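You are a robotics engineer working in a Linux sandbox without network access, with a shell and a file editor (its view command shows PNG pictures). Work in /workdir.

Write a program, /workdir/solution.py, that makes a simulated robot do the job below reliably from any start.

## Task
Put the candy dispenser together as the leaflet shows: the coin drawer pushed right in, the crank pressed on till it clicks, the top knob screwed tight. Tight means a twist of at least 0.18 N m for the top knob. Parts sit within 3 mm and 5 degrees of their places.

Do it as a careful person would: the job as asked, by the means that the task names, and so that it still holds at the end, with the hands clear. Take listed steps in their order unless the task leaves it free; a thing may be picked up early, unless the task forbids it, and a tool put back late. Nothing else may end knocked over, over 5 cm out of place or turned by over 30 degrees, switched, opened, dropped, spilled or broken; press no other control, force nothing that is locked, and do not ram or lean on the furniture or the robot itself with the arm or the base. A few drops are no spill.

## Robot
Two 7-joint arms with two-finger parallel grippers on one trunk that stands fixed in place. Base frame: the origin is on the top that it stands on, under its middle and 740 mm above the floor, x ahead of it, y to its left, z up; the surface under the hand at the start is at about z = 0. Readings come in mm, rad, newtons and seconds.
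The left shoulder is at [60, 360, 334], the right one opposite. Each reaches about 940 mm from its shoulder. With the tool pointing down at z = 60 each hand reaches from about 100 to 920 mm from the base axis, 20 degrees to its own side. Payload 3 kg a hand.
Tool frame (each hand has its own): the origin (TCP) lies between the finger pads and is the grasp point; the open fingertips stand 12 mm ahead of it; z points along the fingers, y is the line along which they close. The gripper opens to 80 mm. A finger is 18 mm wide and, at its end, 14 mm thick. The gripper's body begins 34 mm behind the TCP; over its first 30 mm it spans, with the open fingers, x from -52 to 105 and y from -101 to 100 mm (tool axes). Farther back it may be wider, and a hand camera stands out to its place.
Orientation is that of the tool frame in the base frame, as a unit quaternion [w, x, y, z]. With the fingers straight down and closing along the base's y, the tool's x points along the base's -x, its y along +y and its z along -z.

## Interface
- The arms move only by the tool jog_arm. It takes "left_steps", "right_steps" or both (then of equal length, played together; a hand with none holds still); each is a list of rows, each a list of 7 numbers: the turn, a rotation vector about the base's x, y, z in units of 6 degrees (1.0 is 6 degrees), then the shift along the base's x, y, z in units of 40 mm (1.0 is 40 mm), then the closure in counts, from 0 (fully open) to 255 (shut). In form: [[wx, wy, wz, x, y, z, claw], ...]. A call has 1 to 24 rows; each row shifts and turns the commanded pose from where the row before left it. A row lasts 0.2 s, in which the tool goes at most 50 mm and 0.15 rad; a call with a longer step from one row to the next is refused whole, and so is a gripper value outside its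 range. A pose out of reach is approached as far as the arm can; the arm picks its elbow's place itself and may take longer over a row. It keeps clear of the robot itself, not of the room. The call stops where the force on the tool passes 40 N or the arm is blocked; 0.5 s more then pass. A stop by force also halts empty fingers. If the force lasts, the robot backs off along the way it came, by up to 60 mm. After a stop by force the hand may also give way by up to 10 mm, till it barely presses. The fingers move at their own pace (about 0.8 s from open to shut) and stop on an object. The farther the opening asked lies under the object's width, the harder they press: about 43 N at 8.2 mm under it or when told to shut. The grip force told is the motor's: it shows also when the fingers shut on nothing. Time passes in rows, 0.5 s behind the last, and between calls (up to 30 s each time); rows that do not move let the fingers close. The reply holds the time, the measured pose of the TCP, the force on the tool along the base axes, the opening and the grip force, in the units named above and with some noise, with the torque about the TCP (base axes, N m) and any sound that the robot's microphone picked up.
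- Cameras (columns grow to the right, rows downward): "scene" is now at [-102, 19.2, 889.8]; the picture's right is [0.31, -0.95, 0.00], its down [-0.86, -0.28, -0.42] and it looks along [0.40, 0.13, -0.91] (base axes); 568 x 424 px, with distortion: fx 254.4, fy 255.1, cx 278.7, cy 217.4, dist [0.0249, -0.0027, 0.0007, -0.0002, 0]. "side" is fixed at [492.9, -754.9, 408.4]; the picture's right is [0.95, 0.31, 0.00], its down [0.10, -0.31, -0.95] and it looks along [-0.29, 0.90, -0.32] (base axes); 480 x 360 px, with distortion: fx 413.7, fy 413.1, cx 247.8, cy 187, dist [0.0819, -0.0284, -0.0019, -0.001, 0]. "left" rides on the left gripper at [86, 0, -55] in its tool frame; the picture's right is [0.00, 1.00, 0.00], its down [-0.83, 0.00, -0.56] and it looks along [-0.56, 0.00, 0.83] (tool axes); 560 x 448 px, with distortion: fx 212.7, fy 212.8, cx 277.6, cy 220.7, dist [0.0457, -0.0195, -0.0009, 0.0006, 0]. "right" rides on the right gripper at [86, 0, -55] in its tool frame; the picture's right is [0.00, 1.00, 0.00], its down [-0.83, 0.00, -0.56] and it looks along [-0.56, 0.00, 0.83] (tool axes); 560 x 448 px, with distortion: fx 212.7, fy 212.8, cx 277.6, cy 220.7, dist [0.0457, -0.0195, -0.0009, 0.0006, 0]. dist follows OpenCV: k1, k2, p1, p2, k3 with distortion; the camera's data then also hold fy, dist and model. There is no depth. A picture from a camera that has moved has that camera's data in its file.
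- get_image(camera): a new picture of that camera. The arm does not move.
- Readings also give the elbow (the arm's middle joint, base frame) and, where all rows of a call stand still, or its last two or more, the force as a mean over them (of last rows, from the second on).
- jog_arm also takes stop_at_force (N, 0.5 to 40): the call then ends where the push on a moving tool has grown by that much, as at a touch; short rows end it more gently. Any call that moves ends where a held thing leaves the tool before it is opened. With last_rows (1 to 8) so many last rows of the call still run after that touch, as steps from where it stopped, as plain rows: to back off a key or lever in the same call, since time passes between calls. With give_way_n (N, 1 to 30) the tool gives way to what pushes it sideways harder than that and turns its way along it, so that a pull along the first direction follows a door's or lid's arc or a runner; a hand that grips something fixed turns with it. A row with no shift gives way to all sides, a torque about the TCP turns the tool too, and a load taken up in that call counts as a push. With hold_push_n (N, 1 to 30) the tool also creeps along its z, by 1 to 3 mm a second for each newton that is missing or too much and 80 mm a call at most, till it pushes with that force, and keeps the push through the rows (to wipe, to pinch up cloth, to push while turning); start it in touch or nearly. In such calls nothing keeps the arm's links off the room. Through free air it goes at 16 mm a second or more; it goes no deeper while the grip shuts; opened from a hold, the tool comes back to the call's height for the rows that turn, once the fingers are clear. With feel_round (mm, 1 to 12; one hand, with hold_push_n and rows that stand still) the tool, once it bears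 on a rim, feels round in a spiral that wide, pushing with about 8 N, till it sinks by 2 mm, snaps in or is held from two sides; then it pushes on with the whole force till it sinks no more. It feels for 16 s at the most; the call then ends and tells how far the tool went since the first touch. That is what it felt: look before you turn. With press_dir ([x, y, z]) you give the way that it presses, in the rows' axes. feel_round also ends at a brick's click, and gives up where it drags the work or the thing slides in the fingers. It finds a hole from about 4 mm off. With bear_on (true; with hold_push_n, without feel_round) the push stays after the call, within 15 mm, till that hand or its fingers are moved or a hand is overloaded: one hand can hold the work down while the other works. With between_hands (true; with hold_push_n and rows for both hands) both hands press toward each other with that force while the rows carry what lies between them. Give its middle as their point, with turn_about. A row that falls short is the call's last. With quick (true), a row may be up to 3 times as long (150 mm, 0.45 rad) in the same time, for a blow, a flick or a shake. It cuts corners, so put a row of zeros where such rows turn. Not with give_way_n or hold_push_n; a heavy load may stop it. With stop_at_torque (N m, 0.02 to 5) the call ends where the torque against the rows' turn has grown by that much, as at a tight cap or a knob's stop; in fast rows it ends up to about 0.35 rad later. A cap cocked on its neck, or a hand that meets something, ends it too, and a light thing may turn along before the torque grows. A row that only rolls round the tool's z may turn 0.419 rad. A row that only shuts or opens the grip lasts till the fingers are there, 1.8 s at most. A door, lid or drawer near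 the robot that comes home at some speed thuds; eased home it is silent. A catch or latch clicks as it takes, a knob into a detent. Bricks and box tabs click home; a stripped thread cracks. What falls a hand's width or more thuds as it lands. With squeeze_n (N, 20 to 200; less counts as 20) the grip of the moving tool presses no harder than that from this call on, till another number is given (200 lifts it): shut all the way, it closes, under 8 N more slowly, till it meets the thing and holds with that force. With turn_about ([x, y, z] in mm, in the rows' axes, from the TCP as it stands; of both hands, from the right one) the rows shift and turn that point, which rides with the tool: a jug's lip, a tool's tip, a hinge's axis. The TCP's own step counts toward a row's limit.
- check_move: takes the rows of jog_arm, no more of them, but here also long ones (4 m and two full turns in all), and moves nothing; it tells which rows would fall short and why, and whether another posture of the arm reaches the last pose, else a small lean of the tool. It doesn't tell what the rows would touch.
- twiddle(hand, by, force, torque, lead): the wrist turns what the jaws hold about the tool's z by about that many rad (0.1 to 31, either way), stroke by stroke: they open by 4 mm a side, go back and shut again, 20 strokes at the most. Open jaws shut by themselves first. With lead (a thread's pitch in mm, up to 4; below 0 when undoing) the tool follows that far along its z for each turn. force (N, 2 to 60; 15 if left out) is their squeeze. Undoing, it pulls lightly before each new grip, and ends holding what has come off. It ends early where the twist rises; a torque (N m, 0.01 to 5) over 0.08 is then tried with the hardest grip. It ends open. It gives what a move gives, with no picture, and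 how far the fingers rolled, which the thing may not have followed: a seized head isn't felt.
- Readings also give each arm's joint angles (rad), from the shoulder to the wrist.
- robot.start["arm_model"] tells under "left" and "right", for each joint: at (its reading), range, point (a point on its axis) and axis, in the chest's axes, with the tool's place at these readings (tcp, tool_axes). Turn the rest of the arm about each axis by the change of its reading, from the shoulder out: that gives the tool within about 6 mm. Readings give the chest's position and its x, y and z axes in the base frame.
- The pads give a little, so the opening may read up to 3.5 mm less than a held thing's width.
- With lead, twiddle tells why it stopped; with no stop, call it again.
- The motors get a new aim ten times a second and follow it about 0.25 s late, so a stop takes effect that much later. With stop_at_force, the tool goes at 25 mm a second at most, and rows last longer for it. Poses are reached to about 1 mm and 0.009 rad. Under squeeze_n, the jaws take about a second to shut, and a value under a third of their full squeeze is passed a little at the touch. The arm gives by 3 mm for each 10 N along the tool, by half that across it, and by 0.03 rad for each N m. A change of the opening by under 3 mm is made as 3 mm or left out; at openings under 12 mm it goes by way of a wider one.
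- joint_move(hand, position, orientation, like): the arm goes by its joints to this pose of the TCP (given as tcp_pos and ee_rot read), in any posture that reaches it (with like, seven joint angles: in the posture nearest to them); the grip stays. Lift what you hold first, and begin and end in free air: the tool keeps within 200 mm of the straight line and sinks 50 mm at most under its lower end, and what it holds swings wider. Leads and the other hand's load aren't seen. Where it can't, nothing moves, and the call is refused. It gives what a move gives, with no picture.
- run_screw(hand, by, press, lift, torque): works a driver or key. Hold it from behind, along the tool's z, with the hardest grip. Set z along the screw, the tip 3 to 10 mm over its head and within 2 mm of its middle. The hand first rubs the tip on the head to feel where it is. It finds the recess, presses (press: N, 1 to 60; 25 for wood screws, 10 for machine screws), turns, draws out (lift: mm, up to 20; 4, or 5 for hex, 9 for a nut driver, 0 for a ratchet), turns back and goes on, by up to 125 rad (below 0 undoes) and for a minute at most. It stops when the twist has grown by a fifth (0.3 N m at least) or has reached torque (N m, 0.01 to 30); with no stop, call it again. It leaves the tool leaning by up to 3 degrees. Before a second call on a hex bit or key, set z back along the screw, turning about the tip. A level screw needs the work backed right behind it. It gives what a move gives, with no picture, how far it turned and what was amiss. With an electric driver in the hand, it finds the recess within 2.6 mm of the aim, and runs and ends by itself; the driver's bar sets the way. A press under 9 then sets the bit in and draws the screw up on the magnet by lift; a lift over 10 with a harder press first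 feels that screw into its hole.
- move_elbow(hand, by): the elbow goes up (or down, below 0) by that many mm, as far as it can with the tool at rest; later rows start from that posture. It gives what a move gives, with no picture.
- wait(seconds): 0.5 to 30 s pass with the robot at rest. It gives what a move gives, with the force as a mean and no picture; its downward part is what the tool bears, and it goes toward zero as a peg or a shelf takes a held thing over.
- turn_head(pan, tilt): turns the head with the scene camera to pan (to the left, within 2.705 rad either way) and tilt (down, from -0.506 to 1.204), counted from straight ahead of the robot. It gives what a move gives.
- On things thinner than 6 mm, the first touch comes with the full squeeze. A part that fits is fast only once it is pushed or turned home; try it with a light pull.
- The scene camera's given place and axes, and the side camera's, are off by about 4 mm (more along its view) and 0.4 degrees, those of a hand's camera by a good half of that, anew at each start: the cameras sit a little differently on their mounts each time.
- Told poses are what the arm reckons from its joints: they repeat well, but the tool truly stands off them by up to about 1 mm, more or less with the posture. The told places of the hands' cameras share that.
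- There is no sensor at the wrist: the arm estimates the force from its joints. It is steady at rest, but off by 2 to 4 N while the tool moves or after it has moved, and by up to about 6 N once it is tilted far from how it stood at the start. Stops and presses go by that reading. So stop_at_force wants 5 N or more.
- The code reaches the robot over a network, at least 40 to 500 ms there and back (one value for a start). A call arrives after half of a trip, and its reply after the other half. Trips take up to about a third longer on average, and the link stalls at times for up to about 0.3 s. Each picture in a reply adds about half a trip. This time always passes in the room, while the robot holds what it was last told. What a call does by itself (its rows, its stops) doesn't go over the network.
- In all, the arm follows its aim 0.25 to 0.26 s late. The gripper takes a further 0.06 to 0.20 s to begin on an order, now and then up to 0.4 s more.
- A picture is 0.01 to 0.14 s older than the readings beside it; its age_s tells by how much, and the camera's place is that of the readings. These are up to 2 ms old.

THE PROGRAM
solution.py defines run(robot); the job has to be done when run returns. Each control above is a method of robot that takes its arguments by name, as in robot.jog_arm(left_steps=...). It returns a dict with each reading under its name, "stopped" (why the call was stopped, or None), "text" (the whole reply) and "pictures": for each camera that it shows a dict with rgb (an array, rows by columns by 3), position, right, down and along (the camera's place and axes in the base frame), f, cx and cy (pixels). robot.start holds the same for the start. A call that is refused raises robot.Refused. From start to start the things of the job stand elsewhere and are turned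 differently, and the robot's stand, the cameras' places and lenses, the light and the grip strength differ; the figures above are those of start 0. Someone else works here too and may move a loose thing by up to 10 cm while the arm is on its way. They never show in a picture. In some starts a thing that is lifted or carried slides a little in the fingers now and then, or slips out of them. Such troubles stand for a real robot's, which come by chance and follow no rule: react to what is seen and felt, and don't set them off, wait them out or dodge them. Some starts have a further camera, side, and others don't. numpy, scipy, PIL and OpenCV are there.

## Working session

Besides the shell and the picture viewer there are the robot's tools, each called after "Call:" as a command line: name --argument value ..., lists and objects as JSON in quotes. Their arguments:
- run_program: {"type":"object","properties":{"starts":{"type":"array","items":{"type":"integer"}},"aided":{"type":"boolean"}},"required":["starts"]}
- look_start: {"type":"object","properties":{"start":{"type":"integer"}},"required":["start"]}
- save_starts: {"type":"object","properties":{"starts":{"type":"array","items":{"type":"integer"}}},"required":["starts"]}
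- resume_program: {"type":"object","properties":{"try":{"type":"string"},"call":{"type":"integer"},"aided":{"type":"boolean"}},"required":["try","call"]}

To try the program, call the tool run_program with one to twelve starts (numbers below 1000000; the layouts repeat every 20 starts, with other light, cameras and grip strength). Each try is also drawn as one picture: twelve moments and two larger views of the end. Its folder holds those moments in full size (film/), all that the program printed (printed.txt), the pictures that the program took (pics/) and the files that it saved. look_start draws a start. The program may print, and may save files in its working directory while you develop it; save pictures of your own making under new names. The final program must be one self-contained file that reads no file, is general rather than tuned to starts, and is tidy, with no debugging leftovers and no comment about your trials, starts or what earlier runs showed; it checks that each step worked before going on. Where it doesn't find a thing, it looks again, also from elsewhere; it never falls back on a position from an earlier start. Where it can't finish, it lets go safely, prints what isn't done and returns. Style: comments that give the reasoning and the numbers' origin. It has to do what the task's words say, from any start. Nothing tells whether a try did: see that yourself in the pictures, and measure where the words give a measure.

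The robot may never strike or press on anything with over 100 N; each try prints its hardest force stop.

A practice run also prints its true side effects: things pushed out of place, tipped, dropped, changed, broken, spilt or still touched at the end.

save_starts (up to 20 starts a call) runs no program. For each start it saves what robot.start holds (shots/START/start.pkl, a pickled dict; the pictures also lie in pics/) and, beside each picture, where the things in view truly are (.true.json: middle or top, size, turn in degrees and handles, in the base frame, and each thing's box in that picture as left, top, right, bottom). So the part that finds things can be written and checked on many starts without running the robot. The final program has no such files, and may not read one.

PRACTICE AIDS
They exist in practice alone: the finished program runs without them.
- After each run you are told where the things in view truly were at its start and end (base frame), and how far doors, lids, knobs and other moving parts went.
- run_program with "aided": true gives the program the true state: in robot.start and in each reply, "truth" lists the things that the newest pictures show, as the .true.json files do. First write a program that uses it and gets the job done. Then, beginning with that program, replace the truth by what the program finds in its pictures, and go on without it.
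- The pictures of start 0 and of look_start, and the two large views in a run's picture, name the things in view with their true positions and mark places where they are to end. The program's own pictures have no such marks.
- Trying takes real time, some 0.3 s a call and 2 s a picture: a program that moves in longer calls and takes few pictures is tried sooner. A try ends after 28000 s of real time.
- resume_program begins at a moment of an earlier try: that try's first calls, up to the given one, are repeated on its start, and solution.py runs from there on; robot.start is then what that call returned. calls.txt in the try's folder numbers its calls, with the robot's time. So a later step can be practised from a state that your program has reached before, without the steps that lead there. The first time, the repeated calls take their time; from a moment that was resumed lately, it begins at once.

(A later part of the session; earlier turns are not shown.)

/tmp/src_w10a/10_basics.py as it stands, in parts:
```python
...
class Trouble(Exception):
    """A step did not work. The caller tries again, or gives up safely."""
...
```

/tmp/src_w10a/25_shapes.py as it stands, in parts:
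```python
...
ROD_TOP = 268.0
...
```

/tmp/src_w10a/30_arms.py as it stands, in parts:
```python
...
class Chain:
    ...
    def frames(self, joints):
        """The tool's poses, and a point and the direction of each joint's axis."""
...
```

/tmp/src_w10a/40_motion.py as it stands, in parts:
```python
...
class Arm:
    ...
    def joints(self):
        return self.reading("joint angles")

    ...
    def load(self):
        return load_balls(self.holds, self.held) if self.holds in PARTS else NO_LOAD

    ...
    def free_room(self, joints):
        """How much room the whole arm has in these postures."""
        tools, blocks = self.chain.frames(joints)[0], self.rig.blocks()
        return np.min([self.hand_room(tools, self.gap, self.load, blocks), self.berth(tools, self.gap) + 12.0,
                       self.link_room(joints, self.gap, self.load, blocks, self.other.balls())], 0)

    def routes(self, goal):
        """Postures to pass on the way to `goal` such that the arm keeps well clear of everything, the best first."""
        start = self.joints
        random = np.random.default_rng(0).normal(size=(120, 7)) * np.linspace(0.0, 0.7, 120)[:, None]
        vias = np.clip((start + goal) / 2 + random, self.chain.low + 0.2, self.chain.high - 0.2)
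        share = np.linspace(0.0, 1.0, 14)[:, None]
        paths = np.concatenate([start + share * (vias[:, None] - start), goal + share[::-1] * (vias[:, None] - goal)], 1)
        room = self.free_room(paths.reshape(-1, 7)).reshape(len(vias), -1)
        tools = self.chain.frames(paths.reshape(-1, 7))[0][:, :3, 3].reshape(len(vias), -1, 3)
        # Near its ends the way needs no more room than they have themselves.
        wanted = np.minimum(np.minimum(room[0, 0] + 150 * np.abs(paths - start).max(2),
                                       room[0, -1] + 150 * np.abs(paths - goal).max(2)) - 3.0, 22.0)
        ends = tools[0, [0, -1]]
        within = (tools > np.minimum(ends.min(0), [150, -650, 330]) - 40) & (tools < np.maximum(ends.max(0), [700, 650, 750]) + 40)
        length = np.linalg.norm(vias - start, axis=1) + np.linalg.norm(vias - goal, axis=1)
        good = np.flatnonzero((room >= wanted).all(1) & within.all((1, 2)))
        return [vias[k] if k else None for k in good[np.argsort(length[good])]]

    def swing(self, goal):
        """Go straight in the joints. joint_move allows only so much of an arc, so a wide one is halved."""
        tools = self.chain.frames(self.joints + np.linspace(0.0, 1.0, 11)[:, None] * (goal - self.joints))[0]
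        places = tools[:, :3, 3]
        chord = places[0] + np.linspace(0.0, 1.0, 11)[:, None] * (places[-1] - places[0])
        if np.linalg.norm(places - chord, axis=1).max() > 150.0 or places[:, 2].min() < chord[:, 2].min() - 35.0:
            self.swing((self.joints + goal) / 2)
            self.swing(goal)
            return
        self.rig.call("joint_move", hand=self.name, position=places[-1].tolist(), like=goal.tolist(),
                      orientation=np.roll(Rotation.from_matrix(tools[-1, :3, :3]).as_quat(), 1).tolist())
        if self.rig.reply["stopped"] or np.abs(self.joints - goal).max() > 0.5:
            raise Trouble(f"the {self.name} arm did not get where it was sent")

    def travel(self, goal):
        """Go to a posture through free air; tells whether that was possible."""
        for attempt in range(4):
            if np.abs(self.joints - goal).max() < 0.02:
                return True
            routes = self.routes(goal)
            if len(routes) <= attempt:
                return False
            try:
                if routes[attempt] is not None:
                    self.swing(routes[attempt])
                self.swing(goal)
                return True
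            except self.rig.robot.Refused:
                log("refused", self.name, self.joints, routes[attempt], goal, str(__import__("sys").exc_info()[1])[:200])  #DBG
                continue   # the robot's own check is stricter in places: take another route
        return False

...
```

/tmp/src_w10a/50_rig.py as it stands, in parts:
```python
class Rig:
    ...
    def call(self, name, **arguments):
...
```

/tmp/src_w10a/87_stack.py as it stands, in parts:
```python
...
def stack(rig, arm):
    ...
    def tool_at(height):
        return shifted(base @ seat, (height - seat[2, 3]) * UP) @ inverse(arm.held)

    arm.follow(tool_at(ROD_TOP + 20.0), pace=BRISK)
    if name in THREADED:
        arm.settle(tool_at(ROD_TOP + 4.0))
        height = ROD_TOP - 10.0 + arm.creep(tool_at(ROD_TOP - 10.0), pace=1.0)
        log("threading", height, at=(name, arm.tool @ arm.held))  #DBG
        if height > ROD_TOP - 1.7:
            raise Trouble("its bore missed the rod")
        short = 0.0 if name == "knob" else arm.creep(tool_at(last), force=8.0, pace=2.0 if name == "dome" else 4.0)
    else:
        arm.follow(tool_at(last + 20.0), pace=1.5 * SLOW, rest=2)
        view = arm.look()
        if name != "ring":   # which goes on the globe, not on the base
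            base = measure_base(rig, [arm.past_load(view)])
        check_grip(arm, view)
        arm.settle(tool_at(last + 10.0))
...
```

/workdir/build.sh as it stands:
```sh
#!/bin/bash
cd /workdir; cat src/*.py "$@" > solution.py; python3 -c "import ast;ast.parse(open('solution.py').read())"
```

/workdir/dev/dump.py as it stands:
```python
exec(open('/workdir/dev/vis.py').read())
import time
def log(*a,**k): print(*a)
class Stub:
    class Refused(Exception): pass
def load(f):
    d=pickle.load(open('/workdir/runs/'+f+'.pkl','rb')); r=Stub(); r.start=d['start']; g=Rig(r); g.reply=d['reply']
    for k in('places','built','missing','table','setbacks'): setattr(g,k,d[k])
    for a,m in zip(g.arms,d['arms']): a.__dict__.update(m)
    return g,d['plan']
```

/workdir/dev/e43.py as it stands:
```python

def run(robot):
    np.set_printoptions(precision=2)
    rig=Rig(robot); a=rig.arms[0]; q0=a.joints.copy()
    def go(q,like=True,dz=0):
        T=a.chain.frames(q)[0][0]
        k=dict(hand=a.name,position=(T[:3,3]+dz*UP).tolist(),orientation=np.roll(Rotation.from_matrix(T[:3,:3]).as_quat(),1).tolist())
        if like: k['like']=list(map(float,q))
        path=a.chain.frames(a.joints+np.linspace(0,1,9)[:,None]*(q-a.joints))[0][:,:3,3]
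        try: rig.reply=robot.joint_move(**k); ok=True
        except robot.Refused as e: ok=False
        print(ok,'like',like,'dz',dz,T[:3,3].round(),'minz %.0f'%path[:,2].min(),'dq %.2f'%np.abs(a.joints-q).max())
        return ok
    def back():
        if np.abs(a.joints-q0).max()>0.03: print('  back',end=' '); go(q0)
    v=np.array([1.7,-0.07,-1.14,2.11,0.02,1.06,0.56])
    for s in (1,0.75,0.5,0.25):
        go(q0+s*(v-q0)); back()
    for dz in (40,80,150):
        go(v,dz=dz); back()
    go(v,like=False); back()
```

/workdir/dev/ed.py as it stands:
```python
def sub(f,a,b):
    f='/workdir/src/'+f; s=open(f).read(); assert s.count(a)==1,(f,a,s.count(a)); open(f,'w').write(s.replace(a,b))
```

Call:
resume_program --try "043_start149" --call 455 --aided true

```text
start 149: the program ran to its end; ended at 873 s after 12 calls; force stops 0; side effects: gum lid is still touched; picture: runs/044_start149/film.png
truly, at the start (base frame, mm): candy dispenser base middle [179.0, 26.0, 134.0], turned 102.0 degrees; dispensing wheel middle [136.0, 183.0, 11.0], turned -8.0 degrees; guard plate middle [263.0, -469.0, 9.0], turned 168.0 degrees; globe gasket middle [344.0, 43.0, 5.0], turned -99.0 degrees; dispenser globe middle [467.0, 202.0, 53.0], turned -51.0 degrees; top ring middle [357.0, -88.0, 6.0], turned -159.0 degrees; dispenser dome middle [324.0, 434.0, 14.0], turned 140.0 degrees; coin drawer middle [283.0, 266.0, 11.0], turned 116.0 degrees; dispenser crank middle [309.0, -274.0, 9.0], turned 46.0 degrees; top knob middle [207.0, -279.0, 13.0], turned -147.0 degrees; leaflet middle [538.0, -167.0, 133.0], turned -93.0 degrees
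truly, at the end (base frame, mm): candy dispenser base middle [210.0, 1.0, 134.0], turned 150.0 degrees; dispensing wheel middle [208.0, -1.0, 111.0], turned 32.0 degrees; guard plate middle [209.0, -1.0, 131.0], turned -97.0 degrees; globe gasket middle [209.0, -2.0, 127.0], turned -147.0 degrees; dispenser globe middle [209.0, -1.0, 179.0], turned -36.0 degrees; top ring middle [209.0, -2.0, 230.0], turned -53.0 degrees; dispenser dome middle [552.0, 410.0, 294.0], turned 121.0 degrees; coin drawer middle [229.0, 36.0, 20.0], turned 150.0 degrees; dispenser crank middle [245.0, 61.0, 72.0], turned 150.0 degrees; top knob middle [207.0, -279.0, 13.0], turned -147.0 degrees
False like True dz 0 [513.  72. 330.] minz 276 dq 0.69
True like True dz 0 [542. 153. 292.] minz 276 dq 0.08
  back True like True dz 0 [552. 406. 308.] minz 272 dq 0.04
True like True dz 0 [558. 240. 276.] minz 275 dq 0.03
  back True like True dz 0 [552. 406. 308.] minz 275 dq 0.03
True like True dz 0 [561. 326. 282.] minz 282 dq 0.02
  back True like True dz 0 [552. 406. 308.] minz 282 dq 0.01
False like True dz 40 [513.  72. 330.] minz 277 dq 0.69
False like True dz 80 [513.  72. 330.] minz 277 dq 0.69
False like True dz 150 [513.  72. 330.] minz 277 dq 0.69
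True like False dz 0 [513.  72. 330.] minz 277 dq 0.57
  back True like True dz 0 [552. 406. 308.] minz 308 dq 0.04
```

```bash
cd /workdir && python3 - <<'E'
s=open('/workdir/dev/e43.py').read()
s=s[:s.index("    for s in (1,0.75")]+'''    go(q0+0.75*(v-q0)); go(v); go(q0+0.75*(v-q0)); back()
    for s in (0.85,0.93,1.15):
        print(s,end=' '); go(q0+s*(v-q0)); back()
    for j,d in ((1,-0.4),(3,-0.5),(5,0.5),(0,-0.4),(2,-0.3)):
        w=v.copy(); w[j]+=d; print(j,d,end=' '); go(w); back()
'''
open('/workdir/dev/e43.py','w').write(s)
E
./build.sh dev/e43.py && sed -i '/#DBG/d' solution.py
```

```text
(no output)
```

Call:
resume_program --try "043_start149" --call 455 --aided true

```text
start 149: the program ran to its end; ended at 871 s after 20 calls; force stops 0; side effects: gum lid is still touched; picture: runs/045_start149/film.png
truly, at the start (base frame, mm): candy dispenser base middle [179.0, 26.0, 134.0], turned 102.0 degrees; dispensing wheel middle [136.0, 183.0, 11.0], turned -8.0 degrees; guard plate middle [263.0, -469.0, 9.0], turned 168.0 degrees; globe gasket middle [344.0, 43.0, 5.0], turned -99.0 degrees; dispenser globe middle [467.0, 202.0, 53.0], turned -51.0 degrees; top ring middle [357.0, -88.0, 6.0], turned -159.0 degrees; dispenser dome middle [324.0, 434.0, 14.0], turned 140.0 degrees; coin drawer middle [283.0, 266.0, 11.0], turned 116.0 degrees; dispenser crank middle [309.0, -274.0, 9.0], turned 46.0 degrees; top knob middle [207.0, -279.0, 13.0], turned -147.0 degrees; leaflet middle [538.0, -167.0, 133.0], turned -93.0 degrees
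truly, at the end (base frame, mm): candy dispenser base middle [210.0, 1.0, 134.0], turned 150.0 degrees; dispensing wheel middle [208.0, -1.0, 111.0], turned 32.0 degrees; guard plate middle [209.0, -1.0, 131.0], turned -97.0 degrees; globe gasket middle [209.0, -2.0, 127.0], turned -147.0 degrees; dispenser globe middle [209.0, -1.0, 179.0], turned -36.0 degrees; top ring middle [209.0, -2.0, 230.0], turned -53.0 degrees; dispenser dome middle [552.0, 409.0, 295.0], turned 121.0 degrees; coin drawer middle [229.0, 36.0, 20.0], turned 150.0 degrees; dispenser crank middle [245.0, 61.0, 72.0], turned 150.0 degrees; top knob middle [207.0, -279.0, 13.0], turned -147.0 degrees
True like True dz 0 [542. 153. 292.] minz 276 dq 0.04
True like True dz 0 [513.  72. 330.] minz 292 dq 0.02
True like True dz 0 [542. 153. 292.] minz 292 dq 0.10
  back True like True dz 0 [552. 406. 308.] minz 271 dq 0.03
0.85 False like True dz 0 [532. 119. 305.] minz 275 dq 0.57
  back True like True dz 0 [552. 406. 308.] minz 308 dq 0.03
0.93 False like True dz 0 [522.  94. 317.] minz 275 dq 0.63
  back True like True dz 0 [552. 406. 308.] minz 308 dq 0.03
1.15 False like True dz 0 [490.  29. 363.] minz 275 dq 0.78
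  back True like True dz 0 [552. 406. 308.] minz 308 dq 0.03
1 -0.4 False like True dz 0 [515.  88. 419.] minz 278 dq 0.93
  back True like True dz 0 [552. 406. 308.] minz 308 dq 0.03
3 -0.5 False like True dz 0 [605.  34. 591.] minz 308 dq 0.68
  back True like True dz 0 [552. 406. 308.] minz 308 dq 0.03
5 0.5 False like True dz 0 [419. 128. 313.] minz 266 dq 0.68
  back True like True dz 0 [552. 406. 308.] minz 308 dq 0.03
0 -0.4 False like True dz 0 [589. 271. 330.] minz 275 dq 0.68
  back True like True dz 0 [552. 406. 308.] minz 308 dq 0.03
2 -0.3 False like True dz 0 [578. 218. 319.] minz 290 dq 0.53
  back True like True dz 0 [552. 406. 308.] minz 308 dq 0.03
```

```bash
cd /workdir && python3 - <<'E'
s=open('/workdir/dev/e43.py').read()
s=s[:s.index("    go(q0+0.75*(v-q0)); go(v)")]
s=s.replace("        if np.abs(a.joints-q0).max()>0.03: print('  back',end=' '); go(q0)","        if np.abs(a.joints-q0).max()>0.08: print('  back',end=' '); go(q0)")
s+='''    for d in ({1:-0.3},{1:-0.5},{1:-0.9},{2:0.7,3:-0.4},{1:-0.37,2:0.7,3:-0.3},{1:-0.5,2:0.3,3:-0.3},{1:-0.9,2:0.7,3:-0.3}):
        w=q0.copy()
        for j in d: w[j]+=d[j]
        print(d,end=' '); go(w); back()
    w=q0.copy(); w[3]-=0.4; go(w); q0=w; v[3]-=0.4; print('high',end=' '); go(v)
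'''
open('/workdir/dev/e43.py','w').write(s)
E
./build.sh dev/e43.py && sed -i '/#DBG/d' solution.py
```

```text
(no output)
```

Call:
resume_program --try "043_start149" --call 455 --aided true

```text
start 149: the program ran to its end; ended at 883 s after 15 calls; force stops 0; side effects: gum lid is still touched; picture: runs/046_start149/film.png
truly, at the start (base frame, mm): candy dispenser base middle [179.0, 26.0, 134.0], turned 102.0 degrees; dispensing wheel middle [136.0, 183.0, 11.0], turned -8.0 degrees; guard plate middle [263.0, -469.0, 9.0], turned 168.0 degrees; globe gasket middle [344.0, 43.0, 5.0], turned -99.0 degrees; dispenser globe middle [467.0, 202.0, 53.0], turned -51.0 degrees; top ring middle [357.0, -88.0, 6.0], turned -159.0 degrees; dispenser dome middle [324.0, 434.0, 14.0], turned 140.0 degrees; coin drawer middle [283.0, 266.0, 11.0], turned 116.0 degrees; dispenser crank middle [309.0, -274.0, 9.0], turned 46.0 degrees; top knob middle [207.0, -279.0, 13.0], turned -147.0 degrees; leaflet middle [538.0, -167.0, 133.0], turned -93.0 degrees
truly, at the end (base frame, mm): candy dispenser base middle [210.0, 1.0, 134.0], turned 150.0 degrees; dispensing wheel middle [208.0, -1.0, 111.0], turned 32.0 degrees; guard plate middle [209.0, -1.0, 131.0], turned -97.0 degrees; globe gasket middle [209.0, -2.0, 127.0], turned -147.0 degrees; dispenser globe middle [209.0, -1.0, 179.0], turned -36.0 degrees; top ring middle [209.0, -2.0, 230.0], turned -53.0 degrees; dispenser dome middle [665.0, 344.0, 475.0], turned 114.0 degrees; coin drawer middle [229.0, 36.0, 20.0], turned 150.0 degrees; dispenser crank middle [245.0, 61.0, 72.0], turned 150.0 degrees; top knob middle [207.0, -279.0, 13.0], turned -147.0 degrees
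{1: -0.3} True like True dz 0 [550. 394. 274.] minz 274 dq 0.08
  back True like True dz 0 [552. 406. 308.] minz 273 dq 0.04
{1: -0.5} True like True dz 0 [548. 380. 255.] minz 255 dq 0.08
  back True like True dz 0 [552. 406. 308.] minz 254 dq 0.03
{1: -0.9} True like True dz 0 [543. 342. 226.] minz 226 dq 0.02
  back True like True dz 0 [552. 406. 308.] minz 226 dq 0.04
{2: 0.7, 3: -0.4} True like True dz 0 [547. -23. 320.] minz 307 dq 0.04
  back True like True dz 0 [552. 406. 308.] minz 308 dq 0.04
{1: -0.37, 2: 0.7, 3: -0.3} True like True dz 0 [530.   8. 382.] minz 297 dq 0.09
  back True like True dz 0 [552. 406. 308.] minz 295 dq 0.04
{1: -0.5, 2: 0.3, 3: -0.3} True like True dz 0 [630. 227. 403.] minz 307 dq 0.02
  back True like True dz 0 [552. 406. 308.] minz 308 dq 0.03
{1: -0.9, 2: 0.7, 3: -0.3} False like True dz 0 [539.  70. 518.] minz 296 dq 0.93
True like True dz 0 [659. 340. 492.] minz 308 dq 0.03
high False like True dz 0 [595.  36. 536.] minz 464 dq 0.69
```

```bash
cd /workdir && python3 - <<'E'
exec(open('/workdir/dev/ed.py').read())
s=open('/workdir/src/40_motion.py').read()
a=s.index('    def swing(self, goal):'); b=s.index('    def travel(self, goal):')
s=s[:a]+'''    def swing(self, goal):
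        """Go straight in the joints. joint_move allows only so much of an arc, and finds some postures only from near by."""
        tools = self.chain.frames(self.joints + np.linspace(0.0, 1.0, 11)[:, None] * (goal - self.joints))[0]
        places = tools[:, :3, 3]
        chord = places[0] + np.linspace(0.0, 1.0, 11)[:, None] * (places[-1] - places[0])
        halve = np.linalg.norm(places - chord, axis=1).max() > 150.0 or places[:, 2].min() < chord[:, 2].min() - 35.0
        try:
            if not halve:
                self.rig.call("joint_move", hand=self.name, position=places[-1].tolist(), like=goal.tolist(),
                              orientation=np.roll(Rotation.from_matrix(tools[-1, :3, :3]).as_quat(), 1).tolist())
        except self.rig.robot.Refused:
            halve = np.abs(self.joints - goal).max() > 0.25
            if not halve:
                raise
        if halve:
            self.swing((self.joints + goal) / 2)
            self.swing(goal)
        elif self.rig.reply["stopped"] or np.abs(self.joints - goal).max() > 0.5:
            raise Trouble(f"the {self.name} arm did not get where it was sent")

'''+s[b:]
open('/workdir/src/40_motion.py','w').write(s)
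E
./build.sh; cat > /tmp/q4.py <<'E'
exec(open('/workdir/dev/dump.py').read())
np.set_printoptions(precision=2,suppress=True,linewidth=200)
def test(self,goal,N,sig):
        start = self.joints
        random = np.random.default_rng(0).normal(size=(N, 7)) * np.linspace(0.0, sig, N)[:, None]
        vias = np.clip((start + goal) / 2 + random, self.chain.low + 0.2, self.chain.high - 0.2)
        share = np.linspace(0.0, 1.0, 14)[:, None]
        paths = np.concatenate([start + share * (vias[:, None] - start), goal + share[::-1] * (vias[:, None] - goal)], 1)
        room = self.free_room(paths.reshape(-1, 7)).reshape(len(vias), -1)
        tools = self.chain.frames(paths.reshape(-1, 7))[0][:, :3, 3].reshape(len(vias), -1, 3)
        wanted = np.minimum(np.minimum(room[0, 0] + 150 * np.abs(paths - start).max(2), room[0, -1] + 150 * np.abs(paths - goal).max(2)) - 3.0, 22.0)
        ends = tools[0, [0, -1]]
        within = ((tools > np.minimum(ends.min(0), [150, -650, 330]) - 40) & (tools < np.maximum(ends.max(0), [700, 650, 750]) + 40)).all(2)
        ok=(room>=wanted)
        return 'room %d within %d both %d first %d second %d'%(ok.all(1).sum(),within.all(1).sum(),(ok&within).all(1).sum(),(ok&within)[:,:14].all(1).sum(),(ok&within)[:,14:].all(1).sum()), tools[0,::4], room[0,::4]
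for n in ('043_start146/d01','043_start146/d03','043_start148/d02','037_start139/d08','043_start144/d04'):
    g,plan=load(n); a=next(a for a in g.arms if a.name==plan[0]); q=plan[2][0]
    print(n,a.holds,'q',a.joints,'->',q)
    r=test(a,q,120,0.7); print('  ',r[0],r[1].round().tolist(),r[2].round()); t=time.time(); print('  ',test(a,q,600,1.0)[0],round(time.time()-t,1))
E
OMP_NUM_THREADS=1 python3 /tmp/q4.py; awk '$1>=352 && $1<=376' runs/043_start144/full.txt | cut -c1-260; grep -B4 -A3 "SETBACK the left" runs/043_start144/log.txt | cut -c1-250
```

```text
043_start146/d01 None q [-0.88  0.85  2.01  2.34 -0.77  1.34 -2.9 ] -> [ 2.37 -0.18 -1.08  2.13 -0.18  1.1  -1.76]
   room 0 within 0 both 0 first 0 second 13 [[330.0, 4.0, 332.0], [263.0, -21.0, 194.0], [239.0, -8.0, 117.0], [255.0, -11.0, 113.0], [268.0, -36.0, 152.0], [265.0, -82.0, 236.0], [244.0, -116.0, 315.0]] [ 34. -34. -64. -58. -36.  21.  91.]
   room 11 within 8 both 5 first 9 second 67 1.6
043_start146/d03 None q [-0.88  0.85  2.01  2.34 -0.77  1.34 -2.9 ] -> [ 2.33 -0.17 -1.04  2.13 -0.16  1.1   1.89]
   room 0 within 0 both 0 first 0 second 15 [[330.0, 4.0, 332.0], [263.0, -21.0, 196.0], [238.0, -9.0, 118.0], [252.0, -11.0, 112.0], [266.0, -35.0, 149.0], [264.0, -80.0, 230.0], [244.0, -116.0, 311.0]] [ 34. -42. -59. -57. -22.  18.  89.]
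   room 9 within 8 both 5 first 9 second 67 1.4
043_start148/d02 None q [ 1.92  0.16 -0.88  1.96 -0.28  1.76 -0.54] -> [-0.49  0.69  1.92  2.42 -0.84  0.66  0.22]
   room 39 within 0 both 0 first 9 second 0 [[332.0, 16.0, 332.0], [332.0, 1.0, 253.0], [314.0, -10.0, 172.0], [272.0, -28.0, 111.0], [231.0, -54.0, 97.0], [180.0, -102.0, 132.0], [151.0, -147.0, 233.0]] [104. 122.  96.  81.  50.  57.  49.]
   room 147 within 11 both 5 first 51 second 9 1.0
037_start139/d08 dome q [ 1.68  0.77 -2.23  2.42  0.61  1.31  1.46] -> [ 0.06 -0.9   0.77  2.56  0.59  1.36  0.71]
   room 85 within 0 both 0 first 2 second 31 [[441.0, 511.0, 355.0], [432.0, 451.0, 213.0], [413.0, 341.0, 160.0], [397.0, 230.0, 199.0], [379.0, 167.0, 263.0], [335.0, 112.0, 347.0], [282.0, 77.0, 379.0]] [187. 167. 166. 108.  81.  74.  62.]
   room 373 within 24 both 23 first 23 second 131 1.3
043_start144/d04 None q [ 0.19 -1.18  0.41  2.45 -2.47 -0.57  0.28] -> [ 1.2  -0.25  0.3   2.42 -0.42  0.75  1.26]
   room 0 within 70 both 0 first 57 second 0 [[225.0, 72.0, 551.0], [214.0, 0.0, 578.0], [210.0, -52.0, 600.0], [216.0, -92.0, 596.0], [221.0, -116.0, 570.0], [214.0, -141.0, 502.0], [179.0, -148.0, 407.0]] [122. 126.  84.  42.  19.   3.  21.]
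   room 8 within 274 both 6 first 198 second 6 1.3
353.1 v24 jog_arm right 2 rows d=[-1.4 -0.6 -0.5] claw 255  | pos [280.1, -146.1, 339.0] F [-1.9, 0.2, -1.1] M [-0.12, 0.27, 0.24] gap 45.2 | 
356.7 v24 jog_arm right 13 rows d=[   0.1   -0.1 -259.1] claw 255  | pos [279.9, -146.5, 79.3] F [-2.2, -1.4, 0.9] M [0.06, -0.2, 0.11] gap 45.2 | 
361.1 v25 joint_move left   | pos [426.0, 355.6, 514.3] F [-0.8, 1.9, 1.2] M [0.05, 0.34, -0.18] gap 23.9 | 
364.6 v25 joint_move left   | pos [225.0, 72.4, 550.4] F [0.8, 0.7, -0.3] M [0.13, 0.27, 0.21] gap 23.9 | 
368.0 v25 jog_arm right 11 rows d=[  0.3   0.5 259.5] claw 255  | pos [279.8, -146.2, 339.1] F [-2.1, -0.4, -1.5] M [-0.14, 0.21, -0.1] gap 45.2 | 
370.6 v25 jog_arm right 3 rows d=[ 1.6  1.4 -0.2] claw 255  | pos [281.3, -144.2, 339.0] F [-0.8, -0.4, -2.8] M [-0.19, 0.3, -0.08] gap 45.2 | 
372.7 v26 jog_arm right 2 rows d=[-0.9 -1.5 -0.1] claw 255  | pos [280.5, -145.7, 338.8] F [-2.4, -0.6, -2.3] M [-0.14, 0.26, -0.02] gap 45.2 | 
 317/ 68 v22 find crank 0.84 | true-est [-2.6  1.6 -0. ] yaw -1
 323/ 68 v23 lying crank 0.83 62 | true-est [-0.2 -0.5 -0. ] yaw -0
 351/ 69 v24 base 0.65 554 | true-est [1.1 0.5 0.1] yaw -0
 357/ 69 v25 base 0.50 353 | true-est [-0.1  0.1  0.2] yaw -1
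 365/ 69 v25 SETBACK the left arm did not get where it was sent [d01]
 371/ 70 v26 base 0.65 554 | true-est [ 0.8 -0.1 -0. ] yaw -0
 377/ 70 v27 base 0.52 351 | true-est [0.3 0.9 0.9] yaw -1
 377/ 71 v27 refused left [ 0.2 -1.2  0.4  2.4 -2.5 -0.6  0.3] [ 0.6 -1.5  0.6  2.8 -1.2  0.6 -0.5] [ 1.4 -0.3  0.1  2.4 -0.6  0.8 -1.7] it found no way there; nothing moved
```

```bash
cd /workdir && python3 - <<'E'
exec(open('/workdir/dev/ed.py').read())
sub('40_motion.py','''    def routes(self, goal):
        """Postures to pass on the way to `goal` such that the arm keeps well clear of everything, the best first."""
        start = self.joints
        random = np.random.default_rng(0).normal(size=(120, 7)) * np.linspace(0.0, 0.7, 120)[:, None]
''','''    def routes(self, goal, count=120, spread=0.7):
        """Postures to pass on the way to `goal` such that the arm keeps well clear of everything, the best first."""
        start = self.joints
        random = np.random.default_rng(0).normal(size=(count, 7)) * np.linspace(0.0, spread, count)[:, None]
''')
sub('40_motion.py','''            routes = self.routes(goal)
''','''            routes = self.routes(goal) or self.routes(goal, 900, 1.1)
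''')
E
grep "stopped\|>" runs/043_start144/log.txt | cut -c1-200; grep -B5 "SETBACK its bore" runs/043_start14[46]/log.txt | cut -d- -f2- | cut -c1-250; grep -A14 "SETBACK its bore missed the rod .d11" runs/043_start144/log.txt | cut -c1-250 | grep "threading\|in hand\|rod"
```

```text
 487/ 78 v32    > heard: snap
1077/121 v78    > stopped in row 12 (left hand): the force on the tool passed its limit at 40 N (the readings are from after the stop); the commanded pose is now the measured one
1003/118 v74 lying knob 0.57 92 | true-est [-0.3  0.1 -0. ]
1027/119 v76 base 0.67 280 | true-est [-0.8 -0.1  0.4] yaw -0
1027/119 v76 rod [ 0.  -0.3  0. ] 0.67 12
1027/119 v76 in hand knob 26.60 (0.62, 65, array([ 0.2, -0. , -1. ]), array([-0. , -0.2, -0. ])) (0.73, 66, array([ 1.7, -0.1, -2.2]), array([-0. ,  1.8, -0. ])) | true-est [-0.4  0.  -0. ]
1038/119 v76 threading 266.44 | true-est [ 0.3  0.4 -2.4]
runs/043_start144/log.txt:1038/119 v76 SETBACK its bore missed the rod [d10]
1049/120 v78 base 0.68 280 | true-est [-1.1  0.4 -0.1] yaw -0
1049/120 v78 rod [-0.6 -0.3  0. ] 0.67 12
1049/120 v78 in hand knob 26.60 (0.65, 66, array([ 0.8, -0. ,  0.2]), array([ 0. ,  0.5, -0. ])) (0.69, 65, array([ 2.1,  0. , -0.8]), array([ 0.5,  2.2, -0. ])) | true-est [ 0.5  0.1 -1.8]
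1062/120 v78 threading 266.68 | true-est [ 0.6  0.8 -2.7]
runs/043_start144/log.txt:1062/120 v78 SETBACK its bore missed the rod [d11]
-
 826/108 v60 lying knob 0.86 92 | true-est [ 0.9 -0.1 -0. ]
 853/109 v62 base 0.73 280 | true-est [0.6 0.6 0.8] yaw 0
 853/109 v62 rod [-0.5 -0.1  0. ] 0.75 12
 853/109 v62 in hand knob 26.70 (0.44, 67, array([-0.3,  0. , -1.1]), array([ 0. ,  0.7, -0. ])) (0.52, 68, array([-6.2,  0.1,  5.5]), array([-0.8, 12.9,  0.1])) | true-est [-0.9 -0.8 -0.3]
 867/109 v62 threading 266.73 | true-est [-0.5 -0.4 -2.7]
runs/043_start146/log.txt: 867/109 v62 SETBACK its bore missed the rod [d05]
1062/120 v78 SETBACK its bore missed the rod [d11]
1121/124 v82 rod [-0.2 -0.1  0. ] 0.58 12
1121/124 v82 in hand knob 26.60 (0.64, 65, array([ 0.3, -0. , -0.7]), array([-0. , -0.3, -0. ])) (0.7, 66, array([ 2.5, -0.1, -2.5]), array([ 0.2,  2.8, -0. ])) | true-est [-0.3 -0.4 -0.7]
1130/124 v82 threading 265.80 | true-est [-0.1 -0.  -1.8]
```

```bash
cd /workdir && awk '$1>=1027 && $1<=1100' runs/043_start144/full.txt | cut -c1-215 | grep -v joint_move | sed 's/jog_arm //; s/claw //'; grep -h "threading" runs/043_start14*/log.txt runs/037_start*/printed.txt | awk '$4>262' | cut -c1-90; grep -n "ROD_TOP =" src/*.py
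```

```text
1027.3 v75 left 7 rows d=[-30.   99.2   0.7] 255  | pos [174.6, -86.0, 308.8] F [-0.9, -0.9, -0.3] M [0.28, -0.18, 0.01] gap 26.6 | 
1029.7 v76 left 3 rows d=[-20.4 -60.1  -1. ] 255  | pos [153.1, -146.1, 307.7] F [0.8, 0.5, 0.2] M [0.15, 0.19, -0.02] gap 26.6 | 
1031.5 v76 left 4 rows d=[  1.1  -0.  -15.9] 255  | pos [154.5, -146.3, 292.0] F [-0.6, -0.4, 0.0] M [0.1, -0.09, 0.12] gap 26.6 | 
1033.1 v76 left 3 rows d=[-0.3  0.2 -0.2] 255  | pos [154.6, -146.3, 291.8] F [-0.7, -0.3, 0.0] M [0.09, -0.09, 0.08] gap 26.6 | 
1035.7 v76 left 16 rows d=[ -0.4   0.2 -14. ] 255 {'stop_at_force': 6.0} | pos [154.1, -146.3, 286.2] F [-2.6, -1.3, 0.1] M [0.12, -0.17, -0.03] gap 26.6 | stopped in row 8 (left hand): the force on the
1037.5 v76 left 10 rows d=[ 0.1  0.2 -8.4] 255 {'stop_at_force': 6.0} | pos [154.1, -146.2, 286.2] F [-0.8, -1.1, 0.6] M [0.15, -0.12, -0.01] gap 26.6 | stopped in row 5 (left hand): the force on the to
1039.7 v76 left 4 rows d=[ 0.   0.  56.6] 255  | pos [154.2, -145.6, 342.3] F [-1.2, -0.5, -1.4] M [0.27, -0.11, -0.04] gap 26.6 | 
1046.2 v76 left 4 rows d=[ -0.4   0.1 -34.7] 255  | pos [202.4, -186.1, 308.4] F [0.6, 1.1, 0.1] M [0.0, -0.06, 0.05] gap 26.6 | 
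1049.2 v77 left 7 rows d=[-28.9 100.   -0.6] 255  | pos [172.9, -86.0, 307.6] F [-0.4, 1.0, 0.5] M [0.15, -0.02, -0.04] gap 26.6 | 
1051.7 v78 left 3 rows d=[-18.3 -60.3   0.4] 255  | pos [154.9, -146.5, 307.5] F [-1.4, -0.2, 0.8] M [0.14, -0.08, 0.0] gap 26.6 | 
1053.4 v78 left 4 rows d=[ -0.3   0.2 -15.5] 255  | pos [155.1, -146.0, 292.4] F [-1.4, -1.2, 0.0] M [0.16, -0.1, 0.09] gap 26.6 | 
1055.0 v78 left 3 rows d=[-0.5 -0.3 -0.4] 255  | pos [155.1, -146.0, 292.4] F [-1.6, -1.2, 0.2] M [0.14, -0.12, 0.08] gap 26.6 | 
1056.5 v78 left 3 rows d=[-0.5 -0.3 -0.4] 255  | pos [153.9, -146.8, 292.2] F [-1.4, -0.7, 0.4] M [0.21, -0.1, 0.05] gap 26.6 | 
1058.1 v78 left 3 rows d=[ 0.7  0.5 -0.2] 255  | pos [154.1, -145.9, 291.9] F [-1.2, -0.6, 0.7] M [0.2, -0.18, -0.07] gap 26.6 | 
1060.7 v78 left 15 rows d=[  0.5  -0.4 -13.9] 255 {'stop_at_force': 6.0} | pos [154.5, -146.4, 286.7] F [-0.9, 0.1, 1.9] M [0.06, -0.18, 0.01] gap 26.6 | stopped in row 8 (left hand): the force on the t
1062.5 v78 left 10 rows d=[ 0.1  0.1 -8.7] 255 {'stop_at_force': 6.0} | pos [154.5, -146.4, 286.7] F [-0.9, 0.1, 1.9] M [0.04, -0.16, 0.0] gap 26.6 | stopped in row 5 (left hand): the force on the tool 
1065.0 v78 left 4 rows d=[ 0.   0.  56.3] 255  | pos [154.9, -146.0, 343.2] F [0.1, -0.6, 0.2] M [0.22, 0.13, -0.04] gap 26.6 | 
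1071.8 v78 left 7 rows d=[   0.4    0.6 -258.1] 255  | pos [382.2, 30.6, 85.2] F [-0.8, 0.7, -0.8] M [0.05, -0.13, -0.02] gap 26.6 | 
1073.8 v78 left 5 rows d=[ -0.8  -0.3 -38.7] 255  | pos [380.9, 30.4, 46.2] F [-0.1, -0.8, 0.5] M [0.24, 0.02, 0.16] gap 26.6 | 
1077.1 v78 left 12 rows d=[  0.5  -0.1 -25.7] 255 {'stop_at_force': 8.0} | pos [381.1, 30.2, 22.2] F [0.3, 0.3, 0.6] M [0.12, -0.05, 0.2] gap 26.6 | stopped in row 12 (left hand): the force on the tool 
1078.5 v78 left 2 rows d=[ 0.3  0.1 -1.7] 255 {'stop_at_force': 8.0} | pos [381.1, 30.3, 22.0] F [0.1, 0.4, 0.8] M [0.13, -0.07, 0.2] gap 26.6 | stopped in row 2 (left hand): the force on the tool chang
1079.9 v78 left 1 rows d=[0. 0. 0.] 113  | pos [381.1, 30.3, 22.0] F [0.2, 0.3, 0.9] M [0.14, -0.06, 0.22] gap 44.5 | 
1084.0 v78 left 16 rows d=[ -0.1  -0.6 321.1] 113  | pos [380.3, 29.5, 342.8] F [-0.9, 1.2, -0.7] M [-0.05, -0.14, -0.12] gap 44.5 | 
1088.4 v78 left 3 rows d=[-0.2  0.5 -0.4] 77  | pos [380.5, 29.4, 343.5] F [-0.9, 1.0, -0.9] M [-0.05, -0.1, -0.16] gap 56.6 | 
1091.9 v79 left 9 rows d=[  -0.2    0.5 -258.2] 77  | pos [379.9, 31.0, 84.9] F [-0.6, -0.8, 2.7] M [0.16, -0.17, 0.0] gap 56.6 | 
1094.7 v80 left 5 rows d=[  1.   -1.  -38.6] 77  | pos [381.2, 29.6, 46.8] F [-1.4, -0.1, 0.4] M [-0.02, -0.09, -0.02] gap 56.6 | 
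1098.0 v80 left 12 rows d=[ -0.3   0.4 -26.5] 77 {'stop_at_force': 8.0} | pos [381.3, 29.3, 20.9] F [-0.4, -0.1, 1.0] M [0.04, -0.15, 0.01] gap 56.6 | 
1099.6 v80 left 3 rows d=[-0.4  0.7 -0.6] 77  | pos [381.5, 30.4, 19.8] F [-0.3, -0.7, 0.8] M [0.12, -0.17, 0.0] gap 56.6 | 
 479/ 83 v33 threading 258.00 | true-est [ 0.9 -0.4 -0.2] yaw -0
 529/ 86 v38 threading 258.00 | true-est [0.  0.1 1.5] yaw 1
 723/ 98 v61 threading 258.00 | true-est [-0.6  0.4  0.3]
 778/100 v66 threading 266.03 | true-est [ 0.2  0.5 -2. ]
 371/ 82 v28 threading 258.00 | true-est [ 0.4 -0.5 -0.3] yaw 1
 417/ 84 v33 threading 258.00 | true-est [ 0.3 -0.7  0.2] yaw -1
 615/ 97 v56 threading 258.00 | true-est [-0.1 -1.   1. ]
 670/ 99 v61 threading 265.42 | true-est [ 0.3 -0.1 -1.4]
 556/ 81 v36 threading 258.00 | true-est [ 0.3 -0.5 -0.3] yaw -0
 640/ 87 v44 threading 258.00 | true-est [ 0.7 -0.4  1. ] yaw 0
1038/119 v76 threading 266.44 | true-est [ 0.3  0.4 -2.4]
1062/120 v78 threading 266.68 | true-est [ 0.6  0.8 -2.7]
1130/124 v82 threading 265.80 | true-est [-0.1 -0.  -1.8]
 423/ 80 v26 threading 258.00 | true-est [ 1.2 -0.3  0.1] yaw -1
 494/ 83 v31 threading 258.00 | true-est [0.5 0.  1.6] yaw -0
 736/ 96 v54 threading 258.00 | true-est [ 0.2 -0.1 -0.1]
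 867/109 v62 threading 266.73 | true-est [-0.5 -0.4 -2.7]
 932/112 v66 threading 265.11 | true-est [ 0.   0.5 -1.1]
 993/173 v84 threading 265.20 | true-est [-0.  -0.1 -1.2]
 746/134 v72 threading 265.74 | true-est [ 0.5 -0.1 -1.7]
 965/190 v76 threading 265.57 | true-est [ 0.4  0.1 -1.6]
 397/ 70 v32 threading 258.00 | true-est [ 0.3  0.1 -0.8] yaw -0
 447/ 73 v37 threading 258.00 | true-est [-0.4  0.4  1.2] yaw -0
 444/ 80 v31 threading 258.00 | true-est [ 0.2 -0.  -0.7] yaw -0
 500/ 83 v36 threading 258.00 | true-est [-0.4  0.2  0.7] yaw -0
 693/ 95 v59 threading 258.00 | true-est [-0.3 -0.5  0. ]
 746/ 97 v64 threading 266.01 | true-est [-1.1  0.4 -2. ]
 350/ 83 v30 threading 258.00 | true-est [-0.6  0.1 -1.3] yaw 0
 437/ 91 v37 threading 258.00 | true-est [-0.3 -0.6  0.3] yaw -0
 829/146 v71 threading 266.23 | true-est [ 0.8  0.3 -2.2]
 448/ 96 v33 threading 258.00 | true-est [ 0.8 -0.  -0. ] yaw 0
 752/124 v68 threading 265.58 | true-est [-0.7 -1.  -1.6]
 990/210 v73 threading 265.23 | true-est [ 0.8  0.1 -1.2]
src/25_shapes.py:13:ROD_TOP = 268.0
```

```bash
cd /workdir && python3 - <<'E'
exec(open('/workdir/dev/ed.py').read())
sub('87_stack.py','''        if height > ROD_TOP - 1.7:
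''','''        # The knob stops on the thread 3.5 mm down; after a touch, heights read 1 to 2.7 mm too high.
        if height > (ROD_TOP if name == "knob" else ROD_TOP - 4.0):
''')
E
grep "globe\|take\|SETBACK" runs/043_start147/log.txt | grep -v "find globe 0\.[0-2]" | cut -c1-140 | head -44; grep -n "CLEAR =" -A2 src/27_finding.py
```

```text
  18/ 15 v4 find globe 0.56 | true-est [1.  4.  0.5]
 101/ 50 v6 find globe 0.58 | true-est [-2.  -5.   0.5]
 140/ 73 v9 take drawer right lean -14 cost 1.39
 175/ 75 v11 take drawer right lean 45 cost 0.74
 272/ 88 v20 take crank right lean 30 cost 3.53
 314/ 92 v22 take crank left lean 52 cost 1.70
 315/ 92 v23 find globe 0.42 | true-est [ 18.  -10.    0.5]
 315/ 92 v23 SETBACK the globe has been moved [d01]
 342/100 v24 take crank left lean 52 cost 2.31
 343/100 v25 find globe 0.36 | true-est [-1.7  2.5  0.5]
 343/101 v25 SETBACK the globe has been moved [d02]
 369/108 v26 take crank left lean 52 cost 1.99
 371/108 v27 find globe 0.42 | true-est [19.3 -9.5  0.5]
 371/108 v27 SETBACK the globe has been moved [d03]
 403/112 v32 find globe 0.42 | true-est [1.  4.  0.5]
 419/119 v32 take crank left lean 52 cost 2.16
 421/119 v33 find globe 0.44 | true-est [19.3 -9.5  0.5]
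 421/119 v33 SETBACK the globe has been moved [d04]
 446/126 v34 take crank left lean 52 cost 2.39
 448/126 v35 find globe 0.41 | true-est [19.3 -9.5  0.5]
 532/130 v39 take wheel left lean 47 cost 1.43
 581/133 v44 take guard right lean 47 cost 0.21
 626/134 v49 STEP putting on the globe gasket
 631/136 v49 take gasket right lean 47 cost 0.87
 669/137 v55 STEP putting on the globe
 676/139 v55 take globe left lean 0 cost 0.28
 678/139 v56 find globe 0.63 | true-est [-0.7  3.5  0.5]
 678/139 v56 SETBACK the globe has been moved [d05]
 681/140 v57 find globe 0.55 | true-est [1.  4.  0.5]
 738/151 v61 globe 0 0 | true-est [-0.5  0.4  0.5]
 757/153 v61 take globe left lean 0 cost 0.26
 759/153 v62 find globe 0.53 | true-est [0.5 1.4 0.5]
 762/153 v63 lying globe 0.66 388 | true-est [0.  0.6 0.5]
 781/154 v65 in hand globe 67.00 (0.47, 363, array([-0.2, -0. ,  0.3]), array([ 0.1,  0.1, -0. ])) (0.48, 362, array([-0.3, -0.1,  0.3]), ar
 787/154 v66 in hand globe 67.00 (0.35, 362, array([ 0.5,  0.1, -0.1]), array([ 0. , -0.3, -0. ])) (0.33, 360, array([-0.7,  0.1, -1.5]), ar
 798/154 v67 seated globe [ 0.2  0.7 -0.7] [0.6 0.1 0. ] 0.44 392 | true-est [ 0.6 -0.   0. ]
 808/156 v67 take ring right lean 0 cost 2.88
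 852/158 v73 take dome left lean 0 cost 0.26
 913/170 v78 take knob right lean 57 cost 6.34
 960/172 v80 take knob left lean 0 cost 0.27
118:CLEAR = dict(base=0.5, leaflet=0.45, dome=0.6, guard=0.45, wheel=0.58, gasket=0.5, drawer=0.55, ring=0.6,
119-             globe=0.25, knob=0.58, crank=0.58)
120-
```

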